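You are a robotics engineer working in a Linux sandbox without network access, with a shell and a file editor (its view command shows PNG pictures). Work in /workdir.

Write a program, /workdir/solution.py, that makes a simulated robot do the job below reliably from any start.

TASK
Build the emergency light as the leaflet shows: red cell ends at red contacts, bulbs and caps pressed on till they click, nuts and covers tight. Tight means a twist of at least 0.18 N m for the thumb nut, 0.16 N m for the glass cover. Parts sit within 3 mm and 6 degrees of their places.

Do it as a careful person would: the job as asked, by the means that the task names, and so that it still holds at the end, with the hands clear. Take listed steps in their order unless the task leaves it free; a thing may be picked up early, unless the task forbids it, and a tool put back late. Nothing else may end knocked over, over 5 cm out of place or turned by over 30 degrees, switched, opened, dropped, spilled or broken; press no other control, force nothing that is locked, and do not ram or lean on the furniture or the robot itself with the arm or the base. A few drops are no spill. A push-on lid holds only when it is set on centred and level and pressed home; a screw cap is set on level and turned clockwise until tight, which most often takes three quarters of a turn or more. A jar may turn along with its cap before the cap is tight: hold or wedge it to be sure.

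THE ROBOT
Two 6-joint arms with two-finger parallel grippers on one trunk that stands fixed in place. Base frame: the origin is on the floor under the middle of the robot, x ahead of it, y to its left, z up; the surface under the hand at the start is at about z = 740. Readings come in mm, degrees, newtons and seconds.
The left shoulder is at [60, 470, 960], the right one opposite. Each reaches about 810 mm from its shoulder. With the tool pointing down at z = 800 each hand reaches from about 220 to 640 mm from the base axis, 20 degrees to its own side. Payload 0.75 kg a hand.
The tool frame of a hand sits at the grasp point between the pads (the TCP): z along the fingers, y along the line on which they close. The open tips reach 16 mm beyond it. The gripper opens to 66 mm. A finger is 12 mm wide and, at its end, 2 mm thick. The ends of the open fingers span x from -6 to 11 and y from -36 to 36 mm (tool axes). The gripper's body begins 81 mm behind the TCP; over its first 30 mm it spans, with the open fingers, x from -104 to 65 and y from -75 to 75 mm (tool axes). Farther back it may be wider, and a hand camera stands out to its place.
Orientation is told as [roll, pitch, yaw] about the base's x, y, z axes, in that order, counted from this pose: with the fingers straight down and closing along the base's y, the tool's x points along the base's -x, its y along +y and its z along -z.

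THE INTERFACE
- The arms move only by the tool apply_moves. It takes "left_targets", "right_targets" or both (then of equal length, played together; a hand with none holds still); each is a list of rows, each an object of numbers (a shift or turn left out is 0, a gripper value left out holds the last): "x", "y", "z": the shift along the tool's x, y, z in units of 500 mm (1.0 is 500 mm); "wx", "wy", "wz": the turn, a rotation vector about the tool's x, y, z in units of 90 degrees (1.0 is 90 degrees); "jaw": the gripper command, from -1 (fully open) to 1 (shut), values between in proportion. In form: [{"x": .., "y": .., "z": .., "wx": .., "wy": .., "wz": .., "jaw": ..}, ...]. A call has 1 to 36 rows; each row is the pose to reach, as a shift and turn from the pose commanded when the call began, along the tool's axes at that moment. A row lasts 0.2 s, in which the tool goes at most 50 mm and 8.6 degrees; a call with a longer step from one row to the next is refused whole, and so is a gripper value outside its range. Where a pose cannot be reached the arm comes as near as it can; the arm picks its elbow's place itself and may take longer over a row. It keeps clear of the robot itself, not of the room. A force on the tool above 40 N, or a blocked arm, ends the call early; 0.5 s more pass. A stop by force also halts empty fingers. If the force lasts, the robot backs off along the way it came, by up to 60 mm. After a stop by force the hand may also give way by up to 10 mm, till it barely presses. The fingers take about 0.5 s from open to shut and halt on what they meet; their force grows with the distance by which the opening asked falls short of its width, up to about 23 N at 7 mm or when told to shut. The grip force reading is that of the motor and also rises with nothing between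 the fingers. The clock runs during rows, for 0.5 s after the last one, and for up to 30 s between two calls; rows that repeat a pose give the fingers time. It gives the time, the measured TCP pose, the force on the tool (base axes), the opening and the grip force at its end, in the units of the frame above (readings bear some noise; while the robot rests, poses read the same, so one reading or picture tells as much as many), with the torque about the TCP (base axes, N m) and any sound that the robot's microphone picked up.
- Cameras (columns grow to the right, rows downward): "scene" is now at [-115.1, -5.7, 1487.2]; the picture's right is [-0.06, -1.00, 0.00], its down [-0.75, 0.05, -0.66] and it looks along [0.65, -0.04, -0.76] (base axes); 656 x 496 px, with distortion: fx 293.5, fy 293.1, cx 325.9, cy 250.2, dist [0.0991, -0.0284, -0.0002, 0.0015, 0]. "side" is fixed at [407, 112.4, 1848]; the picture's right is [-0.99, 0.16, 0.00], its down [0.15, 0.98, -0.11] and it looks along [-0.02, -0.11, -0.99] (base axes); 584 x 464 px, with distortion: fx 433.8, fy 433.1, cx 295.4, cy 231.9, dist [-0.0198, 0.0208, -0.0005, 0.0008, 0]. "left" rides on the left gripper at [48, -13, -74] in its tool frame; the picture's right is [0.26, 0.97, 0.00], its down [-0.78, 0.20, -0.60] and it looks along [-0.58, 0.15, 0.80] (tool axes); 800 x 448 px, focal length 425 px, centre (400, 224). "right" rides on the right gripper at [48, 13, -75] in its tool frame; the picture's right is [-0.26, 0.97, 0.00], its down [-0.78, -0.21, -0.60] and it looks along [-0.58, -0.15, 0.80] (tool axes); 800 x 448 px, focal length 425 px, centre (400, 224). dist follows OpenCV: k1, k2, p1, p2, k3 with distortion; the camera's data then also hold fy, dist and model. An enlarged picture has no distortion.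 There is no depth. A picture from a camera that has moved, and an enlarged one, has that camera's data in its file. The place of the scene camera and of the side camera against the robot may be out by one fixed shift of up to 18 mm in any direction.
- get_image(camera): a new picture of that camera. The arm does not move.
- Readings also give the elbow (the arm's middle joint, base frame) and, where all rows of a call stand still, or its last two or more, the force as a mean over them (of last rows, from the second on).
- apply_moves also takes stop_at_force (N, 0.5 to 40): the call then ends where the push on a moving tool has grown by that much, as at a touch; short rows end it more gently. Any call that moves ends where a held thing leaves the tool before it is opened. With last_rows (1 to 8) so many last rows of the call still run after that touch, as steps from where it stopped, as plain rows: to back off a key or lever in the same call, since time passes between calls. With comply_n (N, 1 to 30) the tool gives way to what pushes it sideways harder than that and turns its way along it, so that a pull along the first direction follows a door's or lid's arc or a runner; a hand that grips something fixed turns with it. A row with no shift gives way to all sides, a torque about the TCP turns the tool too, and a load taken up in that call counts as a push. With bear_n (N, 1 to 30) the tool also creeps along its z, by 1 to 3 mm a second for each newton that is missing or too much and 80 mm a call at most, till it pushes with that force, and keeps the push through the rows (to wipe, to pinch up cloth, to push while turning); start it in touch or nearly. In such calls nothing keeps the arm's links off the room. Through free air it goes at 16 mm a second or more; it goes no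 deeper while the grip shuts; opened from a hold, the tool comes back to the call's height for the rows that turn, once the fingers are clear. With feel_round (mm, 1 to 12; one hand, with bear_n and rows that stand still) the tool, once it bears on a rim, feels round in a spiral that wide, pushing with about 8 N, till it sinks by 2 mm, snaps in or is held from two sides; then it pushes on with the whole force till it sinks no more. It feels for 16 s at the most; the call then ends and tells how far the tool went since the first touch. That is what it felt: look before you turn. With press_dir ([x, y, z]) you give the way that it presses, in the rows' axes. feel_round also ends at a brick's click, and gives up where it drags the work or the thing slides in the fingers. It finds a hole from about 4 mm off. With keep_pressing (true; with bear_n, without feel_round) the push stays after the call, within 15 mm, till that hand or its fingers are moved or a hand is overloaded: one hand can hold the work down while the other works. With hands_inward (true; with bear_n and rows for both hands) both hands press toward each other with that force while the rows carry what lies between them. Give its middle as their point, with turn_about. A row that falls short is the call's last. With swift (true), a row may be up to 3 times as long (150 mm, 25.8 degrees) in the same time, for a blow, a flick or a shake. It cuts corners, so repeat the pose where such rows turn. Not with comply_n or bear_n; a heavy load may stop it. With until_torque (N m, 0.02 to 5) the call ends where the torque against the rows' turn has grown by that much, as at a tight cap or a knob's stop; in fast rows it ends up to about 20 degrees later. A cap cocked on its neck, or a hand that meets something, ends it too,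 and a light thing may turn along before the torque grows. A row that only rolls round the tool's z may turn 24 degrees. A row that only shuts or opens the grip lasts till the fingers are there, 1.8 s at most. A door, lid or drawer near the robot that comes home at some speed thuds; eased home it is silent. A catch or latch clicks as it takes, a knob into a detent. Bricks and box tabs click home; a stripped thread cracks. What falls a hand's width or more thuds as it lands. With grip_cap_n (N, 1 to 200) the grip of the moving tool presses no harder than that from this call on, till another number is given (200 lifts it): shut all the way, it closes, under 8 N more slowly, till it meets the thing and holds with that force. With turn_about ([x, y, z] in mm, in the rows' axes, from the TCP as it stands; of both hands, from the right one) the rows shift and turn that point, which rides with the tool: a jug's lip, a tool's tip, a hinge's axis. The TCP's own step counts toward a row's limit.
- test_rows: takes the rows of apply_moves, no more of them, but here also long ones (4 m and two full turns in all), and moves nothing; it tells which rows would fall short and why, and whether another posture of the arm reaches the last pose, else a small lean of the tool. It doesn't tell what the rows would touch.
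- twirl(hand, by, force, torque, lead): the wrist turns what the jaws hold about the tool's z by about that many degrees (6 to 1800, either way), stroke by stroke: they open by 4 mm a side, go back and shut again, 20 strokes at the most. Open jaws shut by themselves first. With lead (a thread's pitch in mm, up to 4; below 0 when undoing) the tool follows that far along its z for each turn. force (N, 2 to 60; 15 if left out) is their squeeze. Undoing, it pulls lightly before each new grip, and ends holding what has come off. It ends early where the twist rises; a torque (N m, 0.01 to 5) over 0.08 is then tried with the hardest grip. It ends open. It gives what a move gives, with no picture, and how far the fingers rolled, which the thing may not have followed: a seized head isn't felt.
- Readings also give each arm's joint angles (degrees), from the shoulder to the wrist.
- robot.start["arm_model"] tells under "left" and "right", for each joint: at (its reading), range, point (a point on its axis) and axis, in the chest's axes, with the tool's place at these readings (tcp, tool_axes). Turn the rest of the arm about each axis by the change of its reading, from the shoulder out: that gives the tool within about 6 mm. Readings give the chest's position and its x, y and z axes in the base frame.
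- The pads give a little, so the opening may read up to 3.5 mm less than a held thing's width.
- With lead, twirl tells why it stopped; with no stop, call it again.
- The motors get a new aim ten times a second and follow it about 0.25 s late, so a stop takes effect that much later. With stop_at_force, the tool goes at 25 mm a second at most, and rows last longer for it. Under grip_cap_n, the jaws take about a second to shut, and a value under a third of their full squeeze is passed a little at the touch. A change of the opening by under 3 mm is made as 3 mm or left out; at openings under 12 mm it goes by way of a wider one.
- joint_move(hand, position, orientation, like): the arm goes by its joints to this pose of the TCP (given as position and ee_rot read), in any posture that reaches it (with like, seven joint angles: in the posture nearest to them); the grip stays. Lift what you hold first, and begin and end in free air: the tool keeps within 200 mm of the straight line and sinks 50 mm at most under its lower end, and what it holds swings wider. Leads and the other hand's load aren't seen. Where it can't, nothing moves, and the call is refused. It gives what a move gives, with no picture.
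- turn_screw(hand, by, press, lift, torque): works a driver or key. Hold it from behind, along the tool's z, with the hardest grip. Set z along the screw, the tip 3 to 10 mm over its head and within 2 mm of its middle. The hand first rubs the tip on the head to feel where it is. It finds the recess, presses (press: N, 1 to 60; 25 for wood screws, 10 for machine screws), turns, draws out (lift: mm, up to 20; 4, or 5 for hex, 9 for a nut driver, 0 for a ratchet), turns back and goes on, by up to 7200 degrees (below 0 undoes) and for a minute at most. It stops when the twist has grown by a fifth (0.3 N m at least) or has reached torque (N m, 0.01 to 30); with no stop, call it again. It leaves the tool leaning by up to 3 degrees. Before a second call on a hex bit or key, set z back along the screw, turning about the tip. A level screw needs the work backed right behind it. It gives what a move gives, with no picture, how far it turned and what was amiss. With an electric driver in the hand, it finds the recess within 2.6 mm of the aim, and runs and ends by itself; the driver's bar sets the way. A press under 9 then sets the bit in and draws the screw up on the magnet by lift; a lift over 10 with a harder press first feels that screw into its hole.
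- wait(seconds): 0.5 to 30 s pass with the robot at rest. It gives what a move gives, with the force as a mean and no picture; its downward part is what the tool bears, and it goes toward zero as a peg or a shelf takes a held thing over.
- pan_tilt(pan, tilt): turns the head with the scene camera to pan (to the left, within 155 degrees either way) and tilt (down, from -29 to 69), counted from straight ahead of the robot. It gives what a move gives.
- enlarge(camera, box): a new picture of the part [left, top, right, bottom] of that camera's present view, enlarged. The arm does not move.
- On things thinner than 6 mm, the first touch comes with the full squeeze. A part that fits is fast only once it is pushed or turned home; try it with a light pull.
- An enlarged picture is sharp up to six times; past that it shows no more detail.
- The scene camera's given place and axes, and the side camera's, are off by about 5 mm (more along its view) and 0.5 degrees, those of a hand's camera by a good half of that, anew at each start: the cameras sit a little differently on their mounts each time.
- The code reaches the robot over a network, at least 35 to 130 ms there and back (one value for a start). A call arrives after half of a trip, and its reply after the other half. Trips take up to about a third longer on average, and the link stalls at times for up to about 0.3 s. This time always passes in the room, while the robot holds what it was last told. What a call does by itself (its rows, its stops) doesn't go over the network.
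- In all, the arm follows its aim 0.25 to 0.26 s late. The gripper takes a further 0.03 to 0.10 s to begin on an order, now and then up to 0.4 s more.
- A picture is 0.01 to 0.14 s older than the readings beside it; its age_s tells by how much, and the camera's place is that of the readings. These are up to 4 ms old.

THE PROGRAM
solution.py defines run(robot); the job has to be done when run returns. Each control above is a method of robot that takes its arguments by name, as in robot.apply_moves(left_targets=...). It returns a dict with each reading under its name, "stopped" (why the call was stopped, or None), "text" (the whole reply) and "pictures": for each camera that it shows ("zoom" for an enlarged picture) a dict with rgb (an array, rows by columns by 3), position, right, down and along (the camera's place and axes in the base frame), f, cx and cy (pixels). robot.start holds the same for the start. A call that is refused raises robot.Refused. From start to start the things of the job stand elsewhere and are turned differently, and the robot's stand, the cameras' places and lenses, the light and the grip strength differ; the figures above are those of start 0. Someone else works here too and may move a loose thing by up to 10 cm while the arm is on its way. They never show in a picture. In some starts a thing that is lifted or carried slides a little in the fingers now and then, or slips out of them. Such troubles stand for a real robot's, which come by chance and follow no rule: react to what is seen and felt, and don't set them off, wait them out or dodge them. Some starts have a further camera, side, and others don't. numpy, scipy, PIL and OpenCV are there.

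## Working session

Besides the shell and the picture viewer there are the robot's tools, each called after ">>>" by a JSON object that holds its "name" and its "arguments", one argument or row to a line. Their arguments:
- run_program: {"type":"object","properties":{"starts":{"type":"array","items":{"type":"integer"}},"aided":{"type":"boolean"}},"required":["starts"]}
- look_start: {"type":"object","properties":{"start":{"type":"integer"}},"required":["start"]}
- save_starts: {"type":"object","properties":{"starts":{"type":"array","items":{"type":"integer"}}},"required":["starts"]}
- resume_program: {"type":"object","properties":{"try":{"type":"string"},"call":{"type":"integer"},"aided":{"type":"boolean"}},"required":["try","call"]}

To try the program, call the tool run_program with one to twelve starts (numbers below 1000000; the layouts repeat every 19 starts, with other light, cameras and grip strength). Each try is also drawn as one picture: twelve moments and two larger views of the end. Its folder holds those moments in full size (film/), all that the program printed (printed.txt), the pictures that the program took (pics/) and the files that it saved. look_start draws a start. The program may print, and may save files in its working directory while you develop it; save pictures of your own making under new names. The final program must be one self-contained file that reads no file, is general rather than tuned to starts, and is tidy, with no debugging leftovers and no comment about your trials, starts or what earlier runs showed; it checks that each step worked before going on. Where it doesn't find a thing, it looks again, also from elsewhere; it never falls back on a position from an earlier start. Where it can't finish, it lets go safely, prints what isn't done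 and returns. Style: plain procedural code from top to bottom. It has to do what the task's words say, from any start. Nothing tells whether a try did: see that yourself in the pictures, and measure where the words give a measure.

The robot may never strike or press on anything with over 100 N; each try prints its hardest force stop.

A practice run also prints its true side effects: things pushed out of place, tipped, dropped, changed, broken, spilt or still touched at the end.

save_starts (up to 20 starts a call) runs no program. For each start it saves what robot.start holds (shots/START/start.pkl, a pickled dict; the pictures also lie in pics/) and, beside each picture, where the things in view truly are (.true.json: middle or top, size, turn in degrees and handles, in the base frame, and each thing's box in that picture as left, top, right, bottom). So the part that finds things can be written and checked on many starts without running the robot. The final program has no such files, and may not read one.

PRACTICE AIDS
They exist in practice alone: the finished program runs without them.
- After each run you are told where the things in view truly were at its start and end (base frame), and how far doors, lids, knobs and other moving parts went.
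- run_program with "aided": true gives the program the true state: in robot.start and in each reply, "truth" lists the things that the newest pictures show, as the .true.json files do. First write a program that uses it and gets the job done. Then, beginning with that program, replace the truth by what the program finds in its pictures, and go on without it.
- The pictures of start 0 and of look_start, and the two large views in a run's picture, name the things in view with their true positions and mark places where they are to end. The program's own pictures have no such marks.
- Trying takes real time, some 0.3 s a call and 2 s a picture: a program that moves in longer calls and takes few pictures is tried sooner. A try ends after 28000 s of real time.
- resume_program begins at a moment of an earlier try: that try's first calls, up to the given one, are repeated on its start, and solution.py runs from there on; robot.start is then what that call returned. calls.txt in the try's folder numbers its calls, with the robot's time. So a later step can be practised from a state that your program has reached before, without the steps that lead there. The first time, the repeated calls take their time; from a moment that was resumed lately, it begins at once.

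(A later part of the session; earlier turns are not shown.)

```bash
cd /workdir; cat dev/p8_*.py
```

```text
# ---------------------------------------------------------------- taking and placing

# Heights of a thing's foot over its seat: where it is clear of all, where it meets its guides, and where it comes to rest.
HEIGHTS = {'cell': (48, 15.6, 0), 'surge module': (48, 4, 0), 'mains terminal': (48, 4, 0), 'charger module': (48, 4, 0),
           'front plate': (35, 16, 0), 'thumb nut': (35, 12, 6), 'green cap': (30, 6, 1), 'red cap': (30, 6, 1),
           'bulb': (40, 7, 1.5), 'reflector': (42, 10, 0), 'glass cover': (50, 10, 5)}
TIGHT = {'thumb nut': 0.18, 'glass cover': 0.16}
# How far a thing may seem to lie beside or above its seat, and how much of its edges has to show there.
LEEWAY = {'cell': (4, 4, 0.8), 'front plate': (15, 5.5, 0.6), 'reflector': (2.5, 2, 0.65)}
# Ways in which a thing may have moved in the fingers: millimetres across the camera's view, and degrees of swing.
SLIPS = [(across, 0) for across in (0, -3.5, 3.5, -7, 7)] + [(across, swing) for swing in (9, -9, 18, -18, 27, -27) for across in (0, -4, 4)]


def locate(view, thing, doubt, rise):
    """Fits a thing that stands so many millimetres beside and above its noted place, at most; gives its pose and the share of edges found."""
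    kind, others = KINDS[thing['kind']], neighbours(thing, world['things'])
    sightline = thing['pose'][:3, 3] + 0.7 * kind['height'] * UP - view['T'][:3, 3]
    reach = doubt * view['f'] / np.linalg.norm(sightline)
    yaws = (0,) if not kind['fold'] else (-7, 0, 7, 180) if thing['kind'] == 'cell' else (-4, 0, 4)
    tries = [shift_search(view, kind['solids'], T @ kind['model'], others, reach, reach / 16) for T in turned(thing['pose'], yaws)]
    guess, fits = max(tries, key=lambda found: found[0])[1], []
    for depth in (0, -0.5, 0.5, -1, 1):
        start = shifted(guess, depth * rise * sightline / np.linalg.norm(sightline))
        T, quality, _ = fit([dict(view, plain=0.6)], kind['solids'], start, others, (8, 8, 0.4 * rise, 0.5, 0.5, 8), (12, 8, 5, 3))
        fits.append((T @ inverse(kind['model']), quality))
    return max(fits, key=lambda found: found[1] - 0.18 * abs(found[0][2, 3] - thing['pose'][2, 3]) / rise)


def held_pose(hand):
    return tool(hand) @ arms[hand]['grip']


def holding(hand):
    """The opening of the fingers tells whether the thing is still between them."""
    return -5 < opening(hand) - arms[hand]['plan']['width'] < 3


def check_hold(hand):
    if not holding(hand):
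        raise Trouble(f"the {hand} hand has no proper hold of the {arms[hand]['held']['kind']}")


def grain(view):
    """The directions of the edges in a view, whichever of their sides is the brighter."""
    smooth = cv2.GaussianBlur(view['tint'], (0, 0), 1.2)
    dx, dy = (cv2.Sobel(smooth, cv2.CV_32F, *order, scale=0.125) for order in ((1, 0), (0, 1)))
    return np.stack([(dx * dx - dy * dy).sum(2), (2 * dx * dy).sum(2)], -1) / ((dx * dx + dy * dy).sum(2, keepdims=True) + 0.001)


def imprint(view, thing):
    """The grain of a held thing alone, without a border of 12 pixels."""
    solids, T = body(thing)
    own, fingers = np.zeros((2,) + view['rgb'].shape[:2], np.uint8)
    cv2.fillConvexPoly(own, cv2.convexHull(project(view, carry(T, outline(solids, (0, 0, 0), 5)[0])).astype(np.int32)), 1)
    for hull in view['blind']:
        cv2.fillConvexPoly(fingers, hull.astype(np.int32), 1)
    return (grain(view) * (cv2.dilate(own, np.ones((7, 7))) > cv2.dilate(fingers, np.ones((9, 9))))[..., None])[12:-12, 12:-12]


def resemblance(view, earlier):
    """How well a view repeats an earlier imprint, and how many pixels from where it was."""
    if earlier is None:
        return 0.0, 0
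    match = cv2.matchTemplate(grain(view), earlier, cv2.TM_CCORR) / max(np.sum(earlier ** 2), 50)
    return match.max(), np.abs(np.array(np.unravel_index(match.argmax(), match.shape)) - 12).max()


def check_grip(hand, view):
    """Fits the held thing to a view of the hand's camera, and notes how it sits in the fingers; it may have slid or swung in them.

    Gives the share of its edges that were found.
    """
    check_hold(hand)
    arm, thing, fits = arms[hand], arms[hand]['held'], []
    thing['pose'], model = held_pose(hand), KINDS[thing['kind']]['model']
    likeness, offset = resemblance(view, arm['imprint'])
    if likeness > 0.7 and offset < 2:
        return likeness
    near = dict(view, T=camera_mount(hand), plain=0.6)
    others = [(solids, inverse(tool(hand)) @ T) for solids, T in neighbours(thing, world['things'])]
    spread, reaches = ((3, 2, 3, 3, 5, 3), (30, 20, 12, 8, 5, 3)) if reach_of(thing) > 100 else ((3, 1.5, 3, 1.5, 2.5, 1.5), (12, 8, 5, 3))
    narrow = likeness > 0.7 or thing['kind'].endswith('cap') and overlap(thing, support())
    for across, swing in SLIPS[:1] if narrow else SLIPS:
        for depth in (0,) if narrow else (0, -4, 4, 8):
            moved = frame(turn(y=swing), PAD + turn(y=-30) @ (across, 0, depth)) @ frame(p=-PAD)
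            T, quality, _ = fit([near], body(thing)[0], moved @ arm['grip'] @ model, others, spread, reaches, spacing=3.0)
            change = gap_between(frame(p=-PAD) @ T @ inverse(arm['grip'] @ model) @ frame(p=PAD), np.eye(4))
            fits.append((quality - 0.02 * np.linalg.norm(change[:3]) - 0.004 * np.linalg.norm(change[3:]), quality, T @ inverse(model)))
        score, quality, grip = max(fits, key=lambda found: found[0])
        if score > 0.78 - 0.003 * len(fits):
            break
    note('in hand', quality, gap_between(grip, arm['grip']), opening(hand), len(fits), likeness, offset)
    if quality > 0.55:
        arm['grip'] = grip
    thing['pose'] = held_pose(hand)
    arm['imprint'] = imprint(view, thing) if quality > 0.65 else None
    return quality


def swing_of(hand):
    """By how many degrees the held thing has turned in the fingers."""
    return np.linalg.norm(turn_of(arms[hand]['grip'][:3, :3] @ arms[hand]['plan']['grip'][:3, :3]))


def check_work(hand, view):
    """Fits the housing, or the plate once it covers the housing, to a hand's view. It may have turned under the hand."""
    base = support()
    prior = levelled(base['pose'], TABLE_Z + base['seat'][2, 3])
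    pose, quality = refit([view], base, world['things'], (6, 6, 2, 0.6, 0.6, 3), (16, 10, 6, 3), prior=prior)
    if quality < 0.6:
        pose, quality = max((pose, quality), find_work(view, tool(hand)[:3, 3], range(-20, 21, 4), 50), key=lambda found: found[1])
    note('work', quality, gap_between(pose, base['pose']))
    if quality < 0.45:
        raise Trouble('the housing is not where it was')
    move_work(pose)


def look_at_work(hand):
    """One picture tells both where the housing is and how the thing sits in the fingers."""
    view = hand_view(hand)
    check_grip(hand, view)
    if swing_of(hand) > (7 if arms[hand]['held']['kind'] in PITCH else 20):
        raise Trouble(f"the {arms[hand]['held']['kind']} has turned in the fingers")
    if arms[hand]['held']['kind'] != 'front plate':
        check_work(hand, view)


def rise(hand, height=LIFT):
    slide(hand, within_reach(hand, shifted(tool(hand), height * UP)))


def feel_ground(hand, T, z):
    """Lowers the open fingers past a pose till they stand on the ground; gives by how much it lies above the height z."""
    slide(hand, shifted(T, -8.5 * UP), stride=5, free=False)
    above = carry(tool(hand), finger_skin(opening(hand)))[:, 2].min() - z
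    note('ground', above, np.array(world['reading'][hand + '_wrist_force']))
    relax(hand)
    return above


def take(plan, T):
    """Lowers the open fingers round a thing and closes them on it."""
    hand, thing, name = plan['hand'], plan['thing'], plan['thing']['kind']
    above = shifted(T, (KINDS[name]['height'] - GRIP_HEIGHT[name] + 12) * UP)
    slide(hand, above, plan['gap'])
    settle(hand, above, 2.0, 2)
    if name.endswith('cap'):
        T = shifted(T, feel_ground(hand, T, thing['pose'][2, 3]) * UP)
    slide(hand, T)
    settle(hand, T, 1.8, 2)
    miss = gap_between(tool(hand), T)
    if np.linalg.norm(miss[:3]) > 5:
        raise Trouble(f'the fingers do not get round the {name}')
    set_jaws(hand, 0)
    note('closed', opening(hand), plan['width'], miss, world['reading'][hand + '_gripper_force'])
    grip = frame(p=(inverse(tool(hand)) @ T)[:3, 3] * (1, 0, 1)) @ inverse(plan['grip'])
    arms[hand].update(held=thing, grip=grip, plan=plan, imprint=None, origin=levelled(tool(hand) @ grip, thing['pose'][2, 3]))
    check_hold(hand)


def hover(hand, T, name, gap):
    """Brings a hand over the pose that it is to take up, and gives its view."""
    make_way(hand)
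    go(hand, hover_over(T, name), gap)
    return hand_view(hand)


def grasp(plan):
    """Looks at a thing from close by and closes the fingers on it. Gives False if it lies so differently that a new plan is due."""
    thing, name, noted = plan['thing'], plan['thing']['kind'], plan['thing']['pose']
    view = hover(plan['hand'], plan['pick'], name, min(plan['gap'] + 20, 66))
    if 'seat' in thing:
        check_work(plan['hand'], view)
    else:
        pose, quality = locate(view, thing, 18, 10 if 'astray' in thing or name in ('cell', 'front plate', 'glass cover') else 4)
        note('hover', name, quality, gap_between(pose, noted))
        if quality < 0.5:
            forget(thing)
            world['misses'].append(thing)
            raise Trouble(f'the {name} is not where it was')
        thing['pose'] = levelled(pose)
    change = gap_between(thing['pose'], noted)
    if np.linalg.norm(change[:2]) > 9 or abs(change[5]) > 15:
        return False
    take(plan, thing['pose'] @ inverse(noted) @ plan['pick'])
    return True


def lift_off(hand):
    """Lifts the held thing; one that lies under the edge of the robot's platform is drawn out first."""
    arm = arms[hand]
    outward = np.array([overhang(arm['held']), 0, 0])
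    if outward.any():
        rise(hand, 10)
        slide(hand, shifted(tool(hand), outward))
        arm['origin'] = shifted(arm['origin'], outward)
    rise(hand)
    askew = check_grip(hand, hand_view(hand)) < 0.4 or swing_of(hand) > (7 if arm['held']['kind'] in PITCH else 12)
    if askew and 'relay' not in arm['plan']:
        raise Trouble(f"the {arm['held']['kind']} has turned in the fingers")


def release(hand):
    """Opens the fingers a little and lifts them off the thing."""
    arm = arms[hand]
    thing, arm['held'] = arm['held'], None
    thing['pose'] = tool(hand) @ arm['grip']
    relax(hand)
    set_jaws(hand, min(max(arm['plan']['width'], opening(hand)) + 7, 66))
    rise(hand, KINDS[thing['kind']]['height'] - GRIP_HEIGHT[thing['kind']] + 30)


def carry_to(hand, pose, **options):
    slide(hand, pose @ inverse(arms[hand]['grip']), **options)


def set_down(hand, pose):
    """Sets the held thing down on the table, or where it came from."""
    thing = arms[hand]['held']
    go(hand, within_reach(hand, shifted(pose, 35 * UP) @ inverse(arms[hand]['grip'])))
    check_grip(hand, hand_view(hand))
    carry_to(hand, shifted(pose, 7 * UP))
    carry_to(hand, shifted(pose, -1.5 * UP), stride=5, free=False)
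    note('down', gap_between(held_pose(hand), pose))
    release(hand)
    thing['pose'] = levelled(thing['pose'], pose[2, 3])


def seated(hand, seat):
    miss = gap_between(held_pose(hand), seat_pose(seat, HEIGHTS[arms[hand]['held']['kind']][2]))
    return miss[2] < 2.2 and np.linalg.norm(miss[:2]) < 5


def press_home(hand, clicks):
    """Presses the held cap or bulb down, harder each time, till there is one more click than so many; tells whether it came."""
    q, start = joints(hand), tool(hand)
    for force in (7, 12, 17, 22)[:4 if arms[hand]['held']['kind'] == 'bulb' else 3]:
        if world['clicks'] == clicks and np.linalg.norm(gap_between(tool(hand), start)[:3]) < 5:
            bear_down(hand, q, arms[hand]['grip'][:3, 3], force)
            note('press', force, gap_between(tool(hand), start)[:3], np.array(world['reading'][hand + '_wrist_force']), world['clicks'] > clicks)
    return world['clicks'] > clicks


def set_in(hand, seat):
    """Lowers the held thing into its seat. If it stops on an edge, it is lifted and aimed anew, a little farther aside each time.

    A thing that cannot slip off a narrow peg also feels its way.
    """
    name, clicks = arms[hand]['held']['kind'], world['clicks']
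    clear, entry, rest = HEIGHTS[name]
    go(hand, seat_pose(seat, clear) @ inverse(arms[hand]['grip']))
    look_at_work(hand)
    settle(hand, seat_pose(seat, clear - 5) @ inverse(arms[hand]['grip']), 4.0, 1)
    carry_to(hand, seat_pose(seat, entry + 5))
    for attempt in range(12):
        look_at_work(hand)
        aim = seat @ level(0, 0, 0, 137.5 * attempt) @ level(0.7 * max(attempt - 1, 0) ** 0.5, 0, 0, -137.5 * attempt)
        settle(hand, seat_pose(aim, entry + 3) @ inverse(arms[hand]['grip']), 1.7 if attempt == 0 else 1.0, 2)
        before = gap_between(held_pose(hand), seat_pose(seat))
        carry_to(hand, seat_pose(aim, rest - 2.5), stride=5, free=False)
        note('in', attempt, before, gap_between(held_pose(hand), seat_pose(seat)), np.array(world['reading'][hand + '_wrist_force']))
        if attempt % 3 == 2 and reach_of(arms[hand]['held']) > 14 and not seated(hand, seat):
            play(hand, [arms[hand]['aim']] * 3, bear_n=6, feel_round=4, press_dir=(-tool(hand)[2, :3]).tolist())
            note('felt', gap_between(held_pose(hand), seat_pose(seat)))
        if world['clicks'] > clicks and name in CLICKING or seated(hand, seat) and (name not in CLICKING or press_home(hand, clicks)):
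            return
        relax(hand)
        carry_to(hand, seat_pose(seat, max(entry, gap_between(held_pose(hand), seat_pose(seat))[2]) + 5))
    raise Trouble(f'the {name} does not go into its place')


def twist(hand):
    """The clockwise torque that the wrist keeps up, from three readings."""
    readings = [world['reading']] + [ask('wait', seconds=0.5) for _ in range(2)]
    return np.mean([reading[hand + '_torque'][2] for reading in readings])


def roll_left(hand):
    return 160 + SIDE[hand] * arms[hand]['aim'][5]


def grip_anew(hand, thing, back):
    """Opens the fingers, rolls them back and closes them again on the axis of a nut or cover."""
    set_jaws(hand, min(arms[hand]['plan']['width'] + 12, 66))
    roll(hand, -back, 23)
    check_work(hand, hand_view(hand))
    pose = seat_pose(thing['seat'], thing['thread'])
    settle(hand, level(*pose[:3, 3], heading(held_pose(hand))) @ inverse(arms[hand]['grip']), 2.0, 2)
    set_jaws(hand, 0)
    check_hold(hand)


def tighten(hand, wanted):
    """Turns on by small steps till the wrist keeps up that torque; gives the most that it was.

    The fingers may slip over a facet of the grip before they find their best hold on the next one.
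    """
    twists = [0.0]
    while twists[-1] < wanted and len(twists) < 13 and roll_left(hand) > 0 and opening(hand) > arms[hand]['plan']['width'] - 2.5:
        roll(hand, 5 if twists[-1] < 0.15 else 3, 5)
        twists.append(twist(hand))
    note('twists', np.array(twists) * 100, opening(hand))
    return max(twists)


def spin(hand, thing):
    """One stroke down the thread, slow near its end. It ends where the twist grows: at the thread's end, or at a jam, which is undone."""
    before, pitch = joints(hand)[5], PITCH[thing['kind']]
    by, step = (roll_left(hand), 18) if thing['thread'] > pitch + 0.5 else (min(roll_left(hand), 210), 6)
    stiff = roll(hand, by, step, pitch * by / 360, until_torque=0.1)['stopped'] or world['reading'][hand + '_torque'][2] > 0.13
    thing['thread'] = max(thing['thread'] - pitch * abs(joints(hand)[5] - before) / 360, 0)
    note('stroke', joints(hand)[5], thing['thread'], gap_between(held_pose(hand), seat_pose(thing['seat']))[:5], world['reading'][hand + '_torque'][2], bool(stiff))
    check_hold(hand)
    thing['snug'] = bool(stiff) and thing['thread'] < 1.8
    if stiff:
        relax(hand)
    if stiff and not thing['snug']:
        back = min(320 - roll_left(hand), 180)
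        roll(hand, -back, 18)
        thing['thread'] += pitch * back / 360


def screw_on(hand, thing):
    """Turns the held nut or cover down its thread stroke by stroke, till the wrist's torque shows that it is tight."""
    name = thing['kind']
    relax(hand)
    for stroke in range(int(1.2 * HEIGHTS[name][2] / PITCH[name]) + 10):
        if thing['snug']:
            grip_anew(hand, thing, max(130 - roll_left(hand), 10))
            most = tighten(hand, TIGHT[name] + 0.1)
            thing.update(fast=most > TIGHT[name] + 0.06, snug=most > 0.13)
            if thing['fast']:
                return
        else:
            if stroke:
                grip_anew(hand, thing, 320 - roll_left(hand))
            spin(hand, thing)
    if not thing['snug']:
        del thing['seat']
    raise Trouble(f'the {name} does not get tight')


def unseat(thing, pose, why):
    """Notes that a thing has missed its seat, so that it is taken up again."""
    del thing['seat']
    thing.update(pose=levelled(pose), astray=True, relayed=False)
    raise Trouble(f"the {thing['kind']} {why}")


def gauge(thing):
    """Sets the fingertips on the top of a thing in its seat; gives by how much the top stands too high."""
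    hand, T = plan_touch(thing, 14)
    on_thing = inverse(thing['pose']) @ T
    check_work(hand, hover(hand, T, thing['kind'], 50))
    T = thing['pose'] @ on_thing
    slide(hand, shifted(T, 14 * UP), 14)
    slide(hand, shifted(T, 7 * UP))
    settle(hand, shifted(T, 6 * UP), 1.3, 3)
    slide(hand, shifted(T, -2.5 * UP), stride=4, free=False)
    note('touch', hand, np.degrees(np.arccos(-T[2, 2])), gap_between(tool(hand), T), np.array(world['reading'][hand + '_wrist_force']))
    height = tool(hand)[2, 3] - T[2, 3]
    rise(hand, 30)
    return height


def check_seat(hand, thing, view):
    """Looks whether a thing sits in its place; if it doesn't, gives the pose in which it seems to lie."""
    if thing is not support():
        check_work(hand, view)
    pose, quality = locate(view, thing, 6, 10)
    miss, (beside, above, share) = gap_between(pose, thing['pose']), LEEWAY[thing['kind']]
    note('seen', thing['kind'], quality, miss)
    thing['sure'] = quality > share and np.linalg.norm(miss[:2]) < beside and miss[2] < above and np.linalg.norm(miss[3:]) < 4
    return pose


def shift_work(plan):
    """Slides the housing over the table."""
    hand = plan['hand']
    if grasp(plan):
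        tow(hand, shifted(tool(hand), (plan['goal'] - held_pose(hand))[:3, 3] * (1, 1, 0)))
        note('towed', gap_between(held_pose(hand), plan['goal']))
        release(hand)
        move_work(levelled(support()['pose'], TABLE_Z + support()['seat'][2, 3]))
        check_work(hand, hand_view(hand))
```

```bash
cd /workdir; cat dev/p9_*.py dev/harness.py dev/full.py dev/e21.py dev/ed.py dev/nt.sh
```

```text
# ---------------------------------------------------------------- the job

def install(plan):
    """Brings the held thing to its seat, screws it on if it has a thread, and lets go."""
    hand, thing, name = plan['hand'], plan['thing'], plan['thing']['kind']
    seat = inverse(seat_pose(np.eye(4))) @ plan['goal']
    set_in(hand, seat)
    thing.update(seat=seat, thread=HEIGHTS[name][2], snug=False, fast=name not in TIGHT)
    if name in TIGHT:
        screw_on(hand, thing)
    release(hand)
    thing['pose'] = seat_pose(seat)
    if name in LEEWAY:
        check_seat(hand, thing, hand_view(hand))


def secure(thing):
    """Makes a thing fast that has been set in, and makes sure of its seat."""
    name = thing['kind']
    if name in LEEWAY:
        hand, T = plan_touch(thing, 50)
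        pose = check_seat(hand, thing, hover(hand, T, name, 50))
        if not thing['sure']:
            unseat(thing, pose, 'does not sit in its place')
    elif name in POCKETS:
        height = gauge(thing)
        if not -2 < height < 2.2:
            unseat(thing, shifted(thing['pose'], max(height, 0) * UP), 'does not stand in its pocket')
    elif not thing['fast']:
        plan = cheapest(plan_carry(hand, thing, alike(name, thing['pose']), True) for hand in HANDS)
        if plan['cost'] == np.inf:
            raise Trouble(f'no hand reaches the {name}')
        if grasp(dict(plan, pick=shifted(plan['pick'], thing['thread'] * UP))):
            screw_on(plan['hand'], thing)
            release(plan['hand'])
            thing['pose'] = seat_pose(thing['seat'])
    thing['sure'] = thing['fast']


def choose(name):
    """The next move for a kind of thing: to a seat, to a spot on the way there, or a slide of the housing towards the hands."""
    astray = 'astray' in loose(name)[0]
    plan = plan_shift(name, 3.5) if world['slides'].count(name) < 2 and not astray else dict(cost=np.inf)
    if plan['cost'] < np.inf:
        world['slides'].append(name)
        return dict(plan, shift=True)
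    goals = [T for seat in free_seats(name) for T in alike(name, seat_pose(seat))]
    plan = cheapest(plan_carry(hand, thing, goals, name in PITCH) for hand in HANDS for thing in loose(name))
    plan['cost'] += 8 * astray
    if plan['cost'] > 7 and not plan.get('thing', {}).get('relayed'):
        plan = cheapest([plan, plan_relay(name, goals)])
    if plan['cost'] == np.inf:
        raise Trouble(f'the hands find no way to bring a {name} to its place')
    return plan


def advance(name):
    if not loose(name):
        search(name)
    plan = choose(name)
    hand = plan['hand']
    note('=====', name, hand, 'shift' if 'shift' in plan else 'relay' if 'relay' in plan else '', plan['cost'], np.degrees(np.arccos(-plan['grip'][2, 2])), plan['thing']['pose'][:2, 3], plan['goal'][:2, 3], joints_for(hand, plan['goal'] @ plan['grip']))
    if name == 'front plate' and not {'shift', 'relay', 'astray'} & {*plan, *plan['thing']}:
        check_work(hand, hover(hand, plan['goal'] @ plan['grip'], name, 50))
        plan['goal'] = seat_pose(seats(name)[0])
    if 'shift' in plan:
        shift_work(plan)
    elif grasp(plan):
        lift_off(hand)
        if 'relay' in plan:
            set_down(hand, plan['goal'])
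            plan['thing']['relayed'] = True
            plan['thing'].pop('astray', None)
        else:
            install(plan)


def free_hands():
    """Puts back what a hand still holds and lifts the hands clear."""
    for hand in HANDS:
        arm, thing = arms[hand], arms[hand]['held']
        if thing and 'seat' not in thing and holding(hand):
            rise(hand)
            set_down(hand, arm['origin'])
        elif thing:
            seated_still = 'seat' in thing and (opening(hand) > 10 or thing is support())
            release(hand)
            if seated_still:
                move_work(levelled(support()['pose'], TABLE_Z + support()['seat'][2, 3]))
            else:
                forget(thing)
        elif tool(hand)[2, 3] < 880:
            rise(hand)


def unsure(name):
    return [thing for thing in things_of(name) if 'seat' in thing and not thing.get('sure')]


def complete(name):
    """Fills all seats of one kind; after a setback it frees the hands, looks the table over and tries again."""
    setbacks, trouble = 0, None
    for _ in range(40):
        try:
            if trouble:
                free_hands()
                survey()
                trouble = None
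            if unsure(name):
                secure(unsure(name)[0])
            elif free_seats(name):
                advance(name)
            else:
                return
        except Trouble as error:
            setbacks, trouble = setbacks + 1, error
            world['failed'] += [tool(hand) for hand in HANDS]
            note('TROUBLE', trouble)
            if setbacks > 7:
                raise
            print(f'Trying again: {trouble}.')
    raise Trouble(f'the {name} keeps getting away')


def withdraw():
    """Lets go of everything and moves the hands clear."""
    for _ in range(4):
        try:
            free_hands()
            for hand in HANDS:
                park(hand)
            return
        except Trouble as trouble:
            print(f'Withdrawing: {trouble}.')


def run(robot):
    wake(robot)
    try:
        get_bearings()
        for name in ORDER:
            if name in ('cell', 'thumb nut'):
                survey()
            complete(name)
        print('The emergency light is built.')
    except Trouble as trouble:
        missing = [name for name in ORDER if free_seats(name) or unsure(name)]
        print(f"Stopped: {trouble}. Not done: {', '.join(missing)}.")
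    withdraw()

# ======== development harness
import json as _json, pickle as _pickle, time as _time
np.set_printoptions(precision=2, suppress=True, linewidth=200)
DEV = dict(n=0, tag='', t0=_time.time())
class Spy:
    def __init__(self, robot):
        self.robot, self.start, self.Refused = robot, robot.start, robot.Refused
    def __getattr__(self, name):
        def f(**kw):
            try:
                r = getattr(self.robot, name)(**kw)
            except self.Refused as e:
                open('log.jsonl', 'a').write(_json.dumps(dict(n=DEV['n'], name=name, refused=str(e)))+'\n'); raise
            DEV['n'] += 1
            if 'truth' in r: DEV['truth'] = r['truth']
            kw2 = {k: (dict(n=len(v), last=v[-1]) if k.endswith('_targets') else v) for k, v in kw.items()}
            open('log.jsonl', 'a').write(_json.dumps(dict(n=DEV['n'], name=name, tag=DEV['tag'], kw=kw2, aim={h: arms[h].get('aim') for h in HANDS},
                r={k: v for k, v in r.items() if k not in ('pictures', 'truth')}), default=lambda o: np.asarray(o).tolist())+'\n')
            if name in ('get_image', 'enlarge'):
                p = r['pictures']['zoom' if name == 'enlarge' else kw['camera']]
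                _pickle.dump(dict(p, rgb=cv2.imencode('.jpg', p['rgb'], [cv2.IMWRITE_JPEG_QUALITY, 97, cv2.IMWRITE_JPEG_SAMPLING_FACTOR, cv2.IMWRITE_JPEG_SAMPLING_FACTOR_444])[1], cam=kw['camera'], tag=DEV['tag'], truth=r.get('truth'), things=world.get('things'), arms={h: {k: v for k, v in arms[h].items()} for h in HANDS},
                    r={k: v for k, v in (r if 'left_position' in r else world['reading']).items() if k not in ('pictures', 'text', 'truth', 'arm_model')}), open(f"p{DEV['n']:04d}.pkl", 'wb'))
            return r
        return f
def _fmt(a):
    if isinstance(a, (float, np.floating)): return '%.2f' % a
    if isinstance(a, np.ndarray): return '[' + ' '.join('%.1f' % x for x in a.ravel()) + ']'
    if isinstance(a, (list, tuple)): return '(' + ' '.join(_fmt(x) for x in a) + ')'
    return str(a)
def note(*a):
    open('notes.txt', 'a').write('%d t%.0f ' % (DEV['n'], world['reading']['time']) + ' '.join(_fmt(x) for x in a) + '\n')
def checkpoint(name):
    _pickle.dump((DEV['n'], {k: v for k, v in world.items() if k not in ('robot', 'reading')}, arms), open(f'state_{name}.pkl', 'wb')); note('CHECKPOINT', name)
def restore(robot, path):
    n, w, a = _pickle.load(open(path, 'rb')); DEV['n'] = n
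    world.update(w); world.update(robot=Spy(robot), reading=robot.start)
    for h in HANDS: arms[h].update(a[h]); arms[h].setdefault('held', None)
    world.setdefault('clicks', 0); world.setdefault('slides', []); world.setdefault('misses', []); world.setdefault('failed', []); world.setdefault('scene', world.get('cam')); take_reading(robot.start)
def tell(hand, what=''):
    r = world['reading']; note(what, 'F', np.array(r[hand + '_wrist_force']), 'M', np.array(r[hand + '_torque']) * 100, 'gap', r[hand + '_finger_gap'], r['stopped'], '|', ' '.join(l for l in r['text'].split('\n') if not l.startswith(('left_', 'right_', 'left joints', 'right joints', 'time', 'chest', 'head')))[:260])
def truth_of(hand, thing):
    hand_view(hand); T = [t for t in DEV.get('truth') or [] if thing['kind'] in t['name']]; H = [t for t in DEV.get('truth') or [] if 'housing' in t['name']]
    if T and H:
        t = min(T, key=lambda t: np.linalg.norm(np.array(t['centre']) - thing['pose'][:3, 3])); Hp = level(*H[0]['centre'][:2], 740, H[0]['yaw'])
        note('TRUTH', thing['kind'], carry(inverse(Hp), t['centre']), 'foot', t['foot_top_z'][0] - 740, t['foot_top_z'][1] - 740, 'yaw', t['yaw'] - H[0]['yaw'], 'tilt', t['tilt'])
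def restore_at(robot, run, state, call):
    restore(robot, f'/workdir/runs/{run}/state_{state}.pkl'); DEV['n'] = call
    d = next(d for d in map(_json.loads, open(f'/workdir/runs/{run}/log.jsonl')) if d['n'] == call + 1)
    for h in HANDS: arms[h]['aim'] = np.array(d['aim'][h])
_run, _complete = run, complete
def complete(name):
    checkpoint(name.split()[0]); DEV['tag']=name; _complete(name)
def run(robot):
    _run(Spy(robot)); note('END', _time.time()-DEV['t0'], _time.process_time())
def run(robot):
    restore_at(robot, '029_start0', 'red', 647)
    for hand, shift in (('left', (10, -35, 0)), ('right', (0, -70, 0)), ('left', (0, 90, 0))):
        base = support(); shift_work(plan_carry(hand, base, [shifted(base['pose'], shift)]))
def sub(f,a,b):
    f='/workdir/dev/'+[g for g in __import__('os').listdir('/workdir/dev') if g.startswith(f+'_') or g==f][0]
    s=open(f).read(); assert s.count(a)==1,(f,a,s.count(a)); open(f,'w').write(s.replace(a,b))
def cut(f,a,b,new):
    f='/workdir/dev/'+[g for g in __import__('os').listdir('/workdir/dev') if g.startswith(f+'_') or g==f][0]
    s=open(f).read(); assert s.count(a)==1,(f,a,s.count(a)); i=s.index(a); j=s.index(b,i) if b else len(s); open(f,'w').write(s[:i]+new+s[j:])
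# compact notes: sh dev/nt.sh RUNDIR [from to]
awk -v a=${2:-0} -v b=${3:-99999} '$1>=a && $1<=b' /workdir/runs/$1/notes.txt | grep -v ' sight \|in hand 0.[5-9]\|work 0.[7-9]\|route\|hover .* 0.[6-9]\|closed\|CHECK\|misfits\|survey\|stroke' | cut -d' ' -f1,3- | cut -c1-150
```

```bash
cd /workdir; cat dev/t30.py | head -60; cat dev/t49.py; cat dev/t51.py; ls runs | cut -d_ -f1 | uniq -c | tail -12
```

```text
exec(open('/workdir/dev/all1.py').read())
def state(run,p):
    n,w,a=pickle.load(open(f"/workdir/runs/{run}/state_{p['tag'].split()[0]}.pkl",'rb')); world.update(w); return w
def inhand(run,n):
    p=load(f'/workdir/runs/{run}/p{n:04d}.pkl'); state(run,p); v=handview(p); h=p['cam']; th=arms[h]['held']; th['pose']=held_pose(h)
    oth=built()
    P,q=refit([v],th,oth,(2,2,1,1.5,1.5,1.5),(14,9,5,3),spacing=3.)
    g=gap_between(inverse(tool(h))@P,arms[h]['grip']); print(run,n,v['gain'],q,g)
    im=overlay(v,[body(dict(th,pose=P))],[body(o) for o in oth],s=2); c=(project(v,carry(P,(0,0,10)))*2).astype(int)
    im=cv2.copyMakeBorder(im,200,200,200,200,0); return im[c[1]:c[1]+400,c[0]:c[0]+400],'%s %d %.2f'%(run[-2:],n,q)
if __name__=='__main__':
    o=[inhand(a.split(':')[0],int(a.split(':')[1])) for a in sys.argv[1:]]
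    sheet([i for i,_ in o],'/workdir/v.png',4,labels=[l for _,l in o])
exec(open('/workdir/dev/t30.py').read().split("if __name__")[0])
import re
def note(*a): pass
ims=[];lab=[]
STUD=np.array([tube(STEEL,0,0,5,11.8,3)],float)
for d in sys.argv[1:]:
    run=os.path.basename(d); lines=open(d+'/notes.txt').read().split('\n')
    for i,l in enumerate(lines):
        if '===== thumb' in l and 'relay' not in l and 'shift' not in l:
            w=next((x for x in lines[i+1:] if ' work ' in x),None); ins=next((x for x in lines[i+1:] if ' in 0 ' in x),None)
            p=load(f'{d}/p{int(w.split()[0]):04d}.pkl'); state(run,p); v=handview(p); h=p['cam']; world['things']=p['things']; th=arms[h]['held']
            if not th: continue
            arms[h].setdefault('imprint',None); check_grip(h,v); check_work(h,v)
            S=min((seat_pose(s) for s in seats('thumb nut')),key=lambda T:np.linalg.norm(T[:3,3]-tool(h)[:3,3]))
            oth=[body(support()),body(th)]
            T,q,_=fit([dict(v,plain=.6)],STUD,S,oth,(1.2,1.2,.1,.1,.1,.1),(6,4,3),spacing=1.5)
            off=(T-S)[:2,3]; b,a=[np.array(x.split(),float) for x in re.findall(r'\[(.*?)\]',ins)[:2]]
            print(run[-2:],h[0],'q%.2f'%q,'stud',off.round(1),'before',(b[:2]-off).round(1),'%.1f'%np.linalg.norm(b[:2]-off),'after',(a[:2]-off).round(1),'z',a[2])
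            im=overlay(dict(v,plain=.6),[(STUD,T)],oth,s=4); c=(project(v,carry(S,(0,0,7)))*4).astype(int); im=cv2.copyMakeBorder(im,200,200,200,200,0); ims.append(im[c[1]+100:c[1]+300,c[0]+120:c[0]+280]); lab.append(run[-2:])
sheet(ims,'/workdir/v.png',10,1.,lab)
import re,glob,numpy as np,sys
vec=lambda s:[np.array(x.split(),float) for x in re.findall(r'\[([^\]]*)\]',s)]
for run in sorted(sum((glob.glob(f'/workdir/runs/{r}_start*') for r in sys.argv[1:]),[])):
    kind=None; last=''
    for l in open(run+'/notes.txt'):
        if ' ===== ' in l: kind=l.split('===== ')[1].split(' left')[0].split(' right')[0]
        if ' in hand ' in l and vec(l):
            v=vec(l)[0]
            if np.linalg.norm(v[3:])>4.5 or np.linalg.norm(v[:3])>5: print(run[-11:],kind,l.strip()[:120])
        if ' felt ' in l: print(run[-11:],kind,'     FELT',vec(last)[1][:3] if len(vec(last))>1 else '',vec(l)[0][:3])
        last=l
      4 027
      1 028
      2 029
      1 030
      1 031
      1 032
      1 033
      6 034
      8 035
     12 036
     12 037
      6 038
```

```bash
cd /workdir; for r in 037_start45 037_start50; do echo == $r; grep -n "=====" runs/$r/notes.txt | grep "thumb" | head; done; sh dev/nt.sh 037_start45 | awk '/===== thumb/{p=1} p' | head -60
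```

```text
== 037_start45
150:260 t403 ===== thumb nut left  1.09 0.00 [329.6 335.2] [388.8 276.4] [29.5 21.7 111.9 2.6 46.1 2.8]
155:270 t412 ===== thumb nut left  1.43 0.00 [277.3 339.4] [388.8 276.4] [29.5 21.7 111.9 2.6 46.1 2.8]
== 037_start50
146:244 t353 ===== thumb nut left  1.01 0.00 [361.5 242.5] [468.4 283.7] [24.4 30.8 95.5 -0.1 53.9 -1.5]
173:328 t510 ===== thumb nut left  2.06 0.00 [284.3 300.7] [432.6 26.8] [50.0 56.9 45.4 -0.3 77.8 -4.2]
188:358 t542 ===== thumb nut left shift 0.08 0.00 [447.9 155.7] [437.9 195.7] [35.8 34.3 89.9 -0.1 55.9 26.6]
199:374 t564 ===== thumb nut left  1.11 0.00 [284.6 299.5] [419.1 61.3] [48.6 47.7 63.3 -0.0 69.2 -6.4]
214:406 t597 ===== thumb nut left  1.13 0.00 [285.3 298.5] [420.0 61.0] [48.7 47.9 63.1 -0.3 69.1 24.0]
228:436 t631 ===== thumb nut left  1.16 0.00 [285.1 298.5] [419.7 60.9] [48.7 47.7 63.3 -0.2 69.0 -35.8]
260 ===== thumb nut left  1.09 0.00 [329.6 335.2] [388.8 276.4] [29.5 21.7 111.9 2.6 46.1 2.8]
262 hover thumb nut 0.00 [1.3 -8.1 0.0 -0.0 0.0 0.0]
262 TROUBLE the thumb nut is not where it was
270 ===== thumb nut left  1.43 0.00 [277.3 339.4] [388.8 276.4] [29.5 21.7 111.9 2.6 46.1 2.8]
283 in 0 [0.4 -0.1 17.5 0.2 0.1 0.2] [-0.3 -0.1 6.3 0.1 -0.0 -0.1] [-1.6 1.2 13.8]
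338 twists [0.0 2.7 16.7 24.0 29.7] 24.30
343 search [460.0 190.0 740.0] 18
345 search [460.0 190.0 740.0] 18
347 search [460.0 0.0 740.0] 18
349 search [460.0 0.0 740.0] 18
352 search [640.0 -190.0 740.0] 18
354 search [640.0 -190.0 740.0] 18
357 search [460.0 380.0 740.0] 18
359 search [460.0 380.0 740.0] 18
361 search [280.0 190.0 740.0] 18
363 search [280.0 190.0 740.0] 18
366 search [280.0 -190.0 740.0] 18
368 search [280.0 -190.0 740.0] 18
371 search [280.0 0.0 740.0] 18
373 search [280.0 0.0 740.0] 18
375 search [280.0 380.0 740.0] 18
377 search [280.0 380.0 740.0] 18
380 search [460.0 -190.0 740.0] 18
382 search [460.0 -190.0 740.0] 18
384 search [280.0 -380.0 740.0] 18
386 search [280.0 -380.0 740.0] 18
389 search [280.0 570.0 740.0] 18
391 search [280.0 570.0 740.0] 18
394 search [460.0 -380.0 740.0] 18
396 search [460.0 -380.0 740.0] 18
399 search [460.0 570.0 740.0] 18
401 search [460.0 570.0 740.0] 18
404 search [640.0 -380.0 740.0] 18
406 search [640.0 -380.0 740.0] 18
409 search [640.0 0.0 740.0] 18
411 search [640.0 0.0 740.0] 18
413 search [640.0 190.0 740.0] 18
415 search [640.0 190.0 740.0] 18
417 search [640.0 380.0 740.0] 18
419 search [640.0 380.0 740.0] 18
421 search [640.0 570.0 740.0] 18
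423 search [640.0 570.0 740.0] 18
423 TROUBLE no thumb nut is in sight
433 search [460.0 190.0 740.0] 18
435 search [460.0 190.0 740.0] 18
437 search [460.0 0.0 740.0] 18
439 search [460.0 0.0 740.0] 18
442 search [640.0 -190.0 740.0] 18
444 search [640.0 -190.0 740.0] 18
447 search [460.0 380.0 740.0] 18
449 search [460.0 380.0 740.0] 18
451 search [280.0 190.0 740.0] 18
453 search [280.0 190.0 740.0] 18
456 search [280.0 -190.0 740.0] 18
458 search [280.0 -190.0 740.0] 18
461 search [280.0 0.0 740.0] 18
463 search [280.0 0.0 740.0] 18
466 search [460.0 -190.0 740.0] 18
468 search [460.0 -190.0 740.0] 18
470 search [280.0 -380.0 740.0] 18
```

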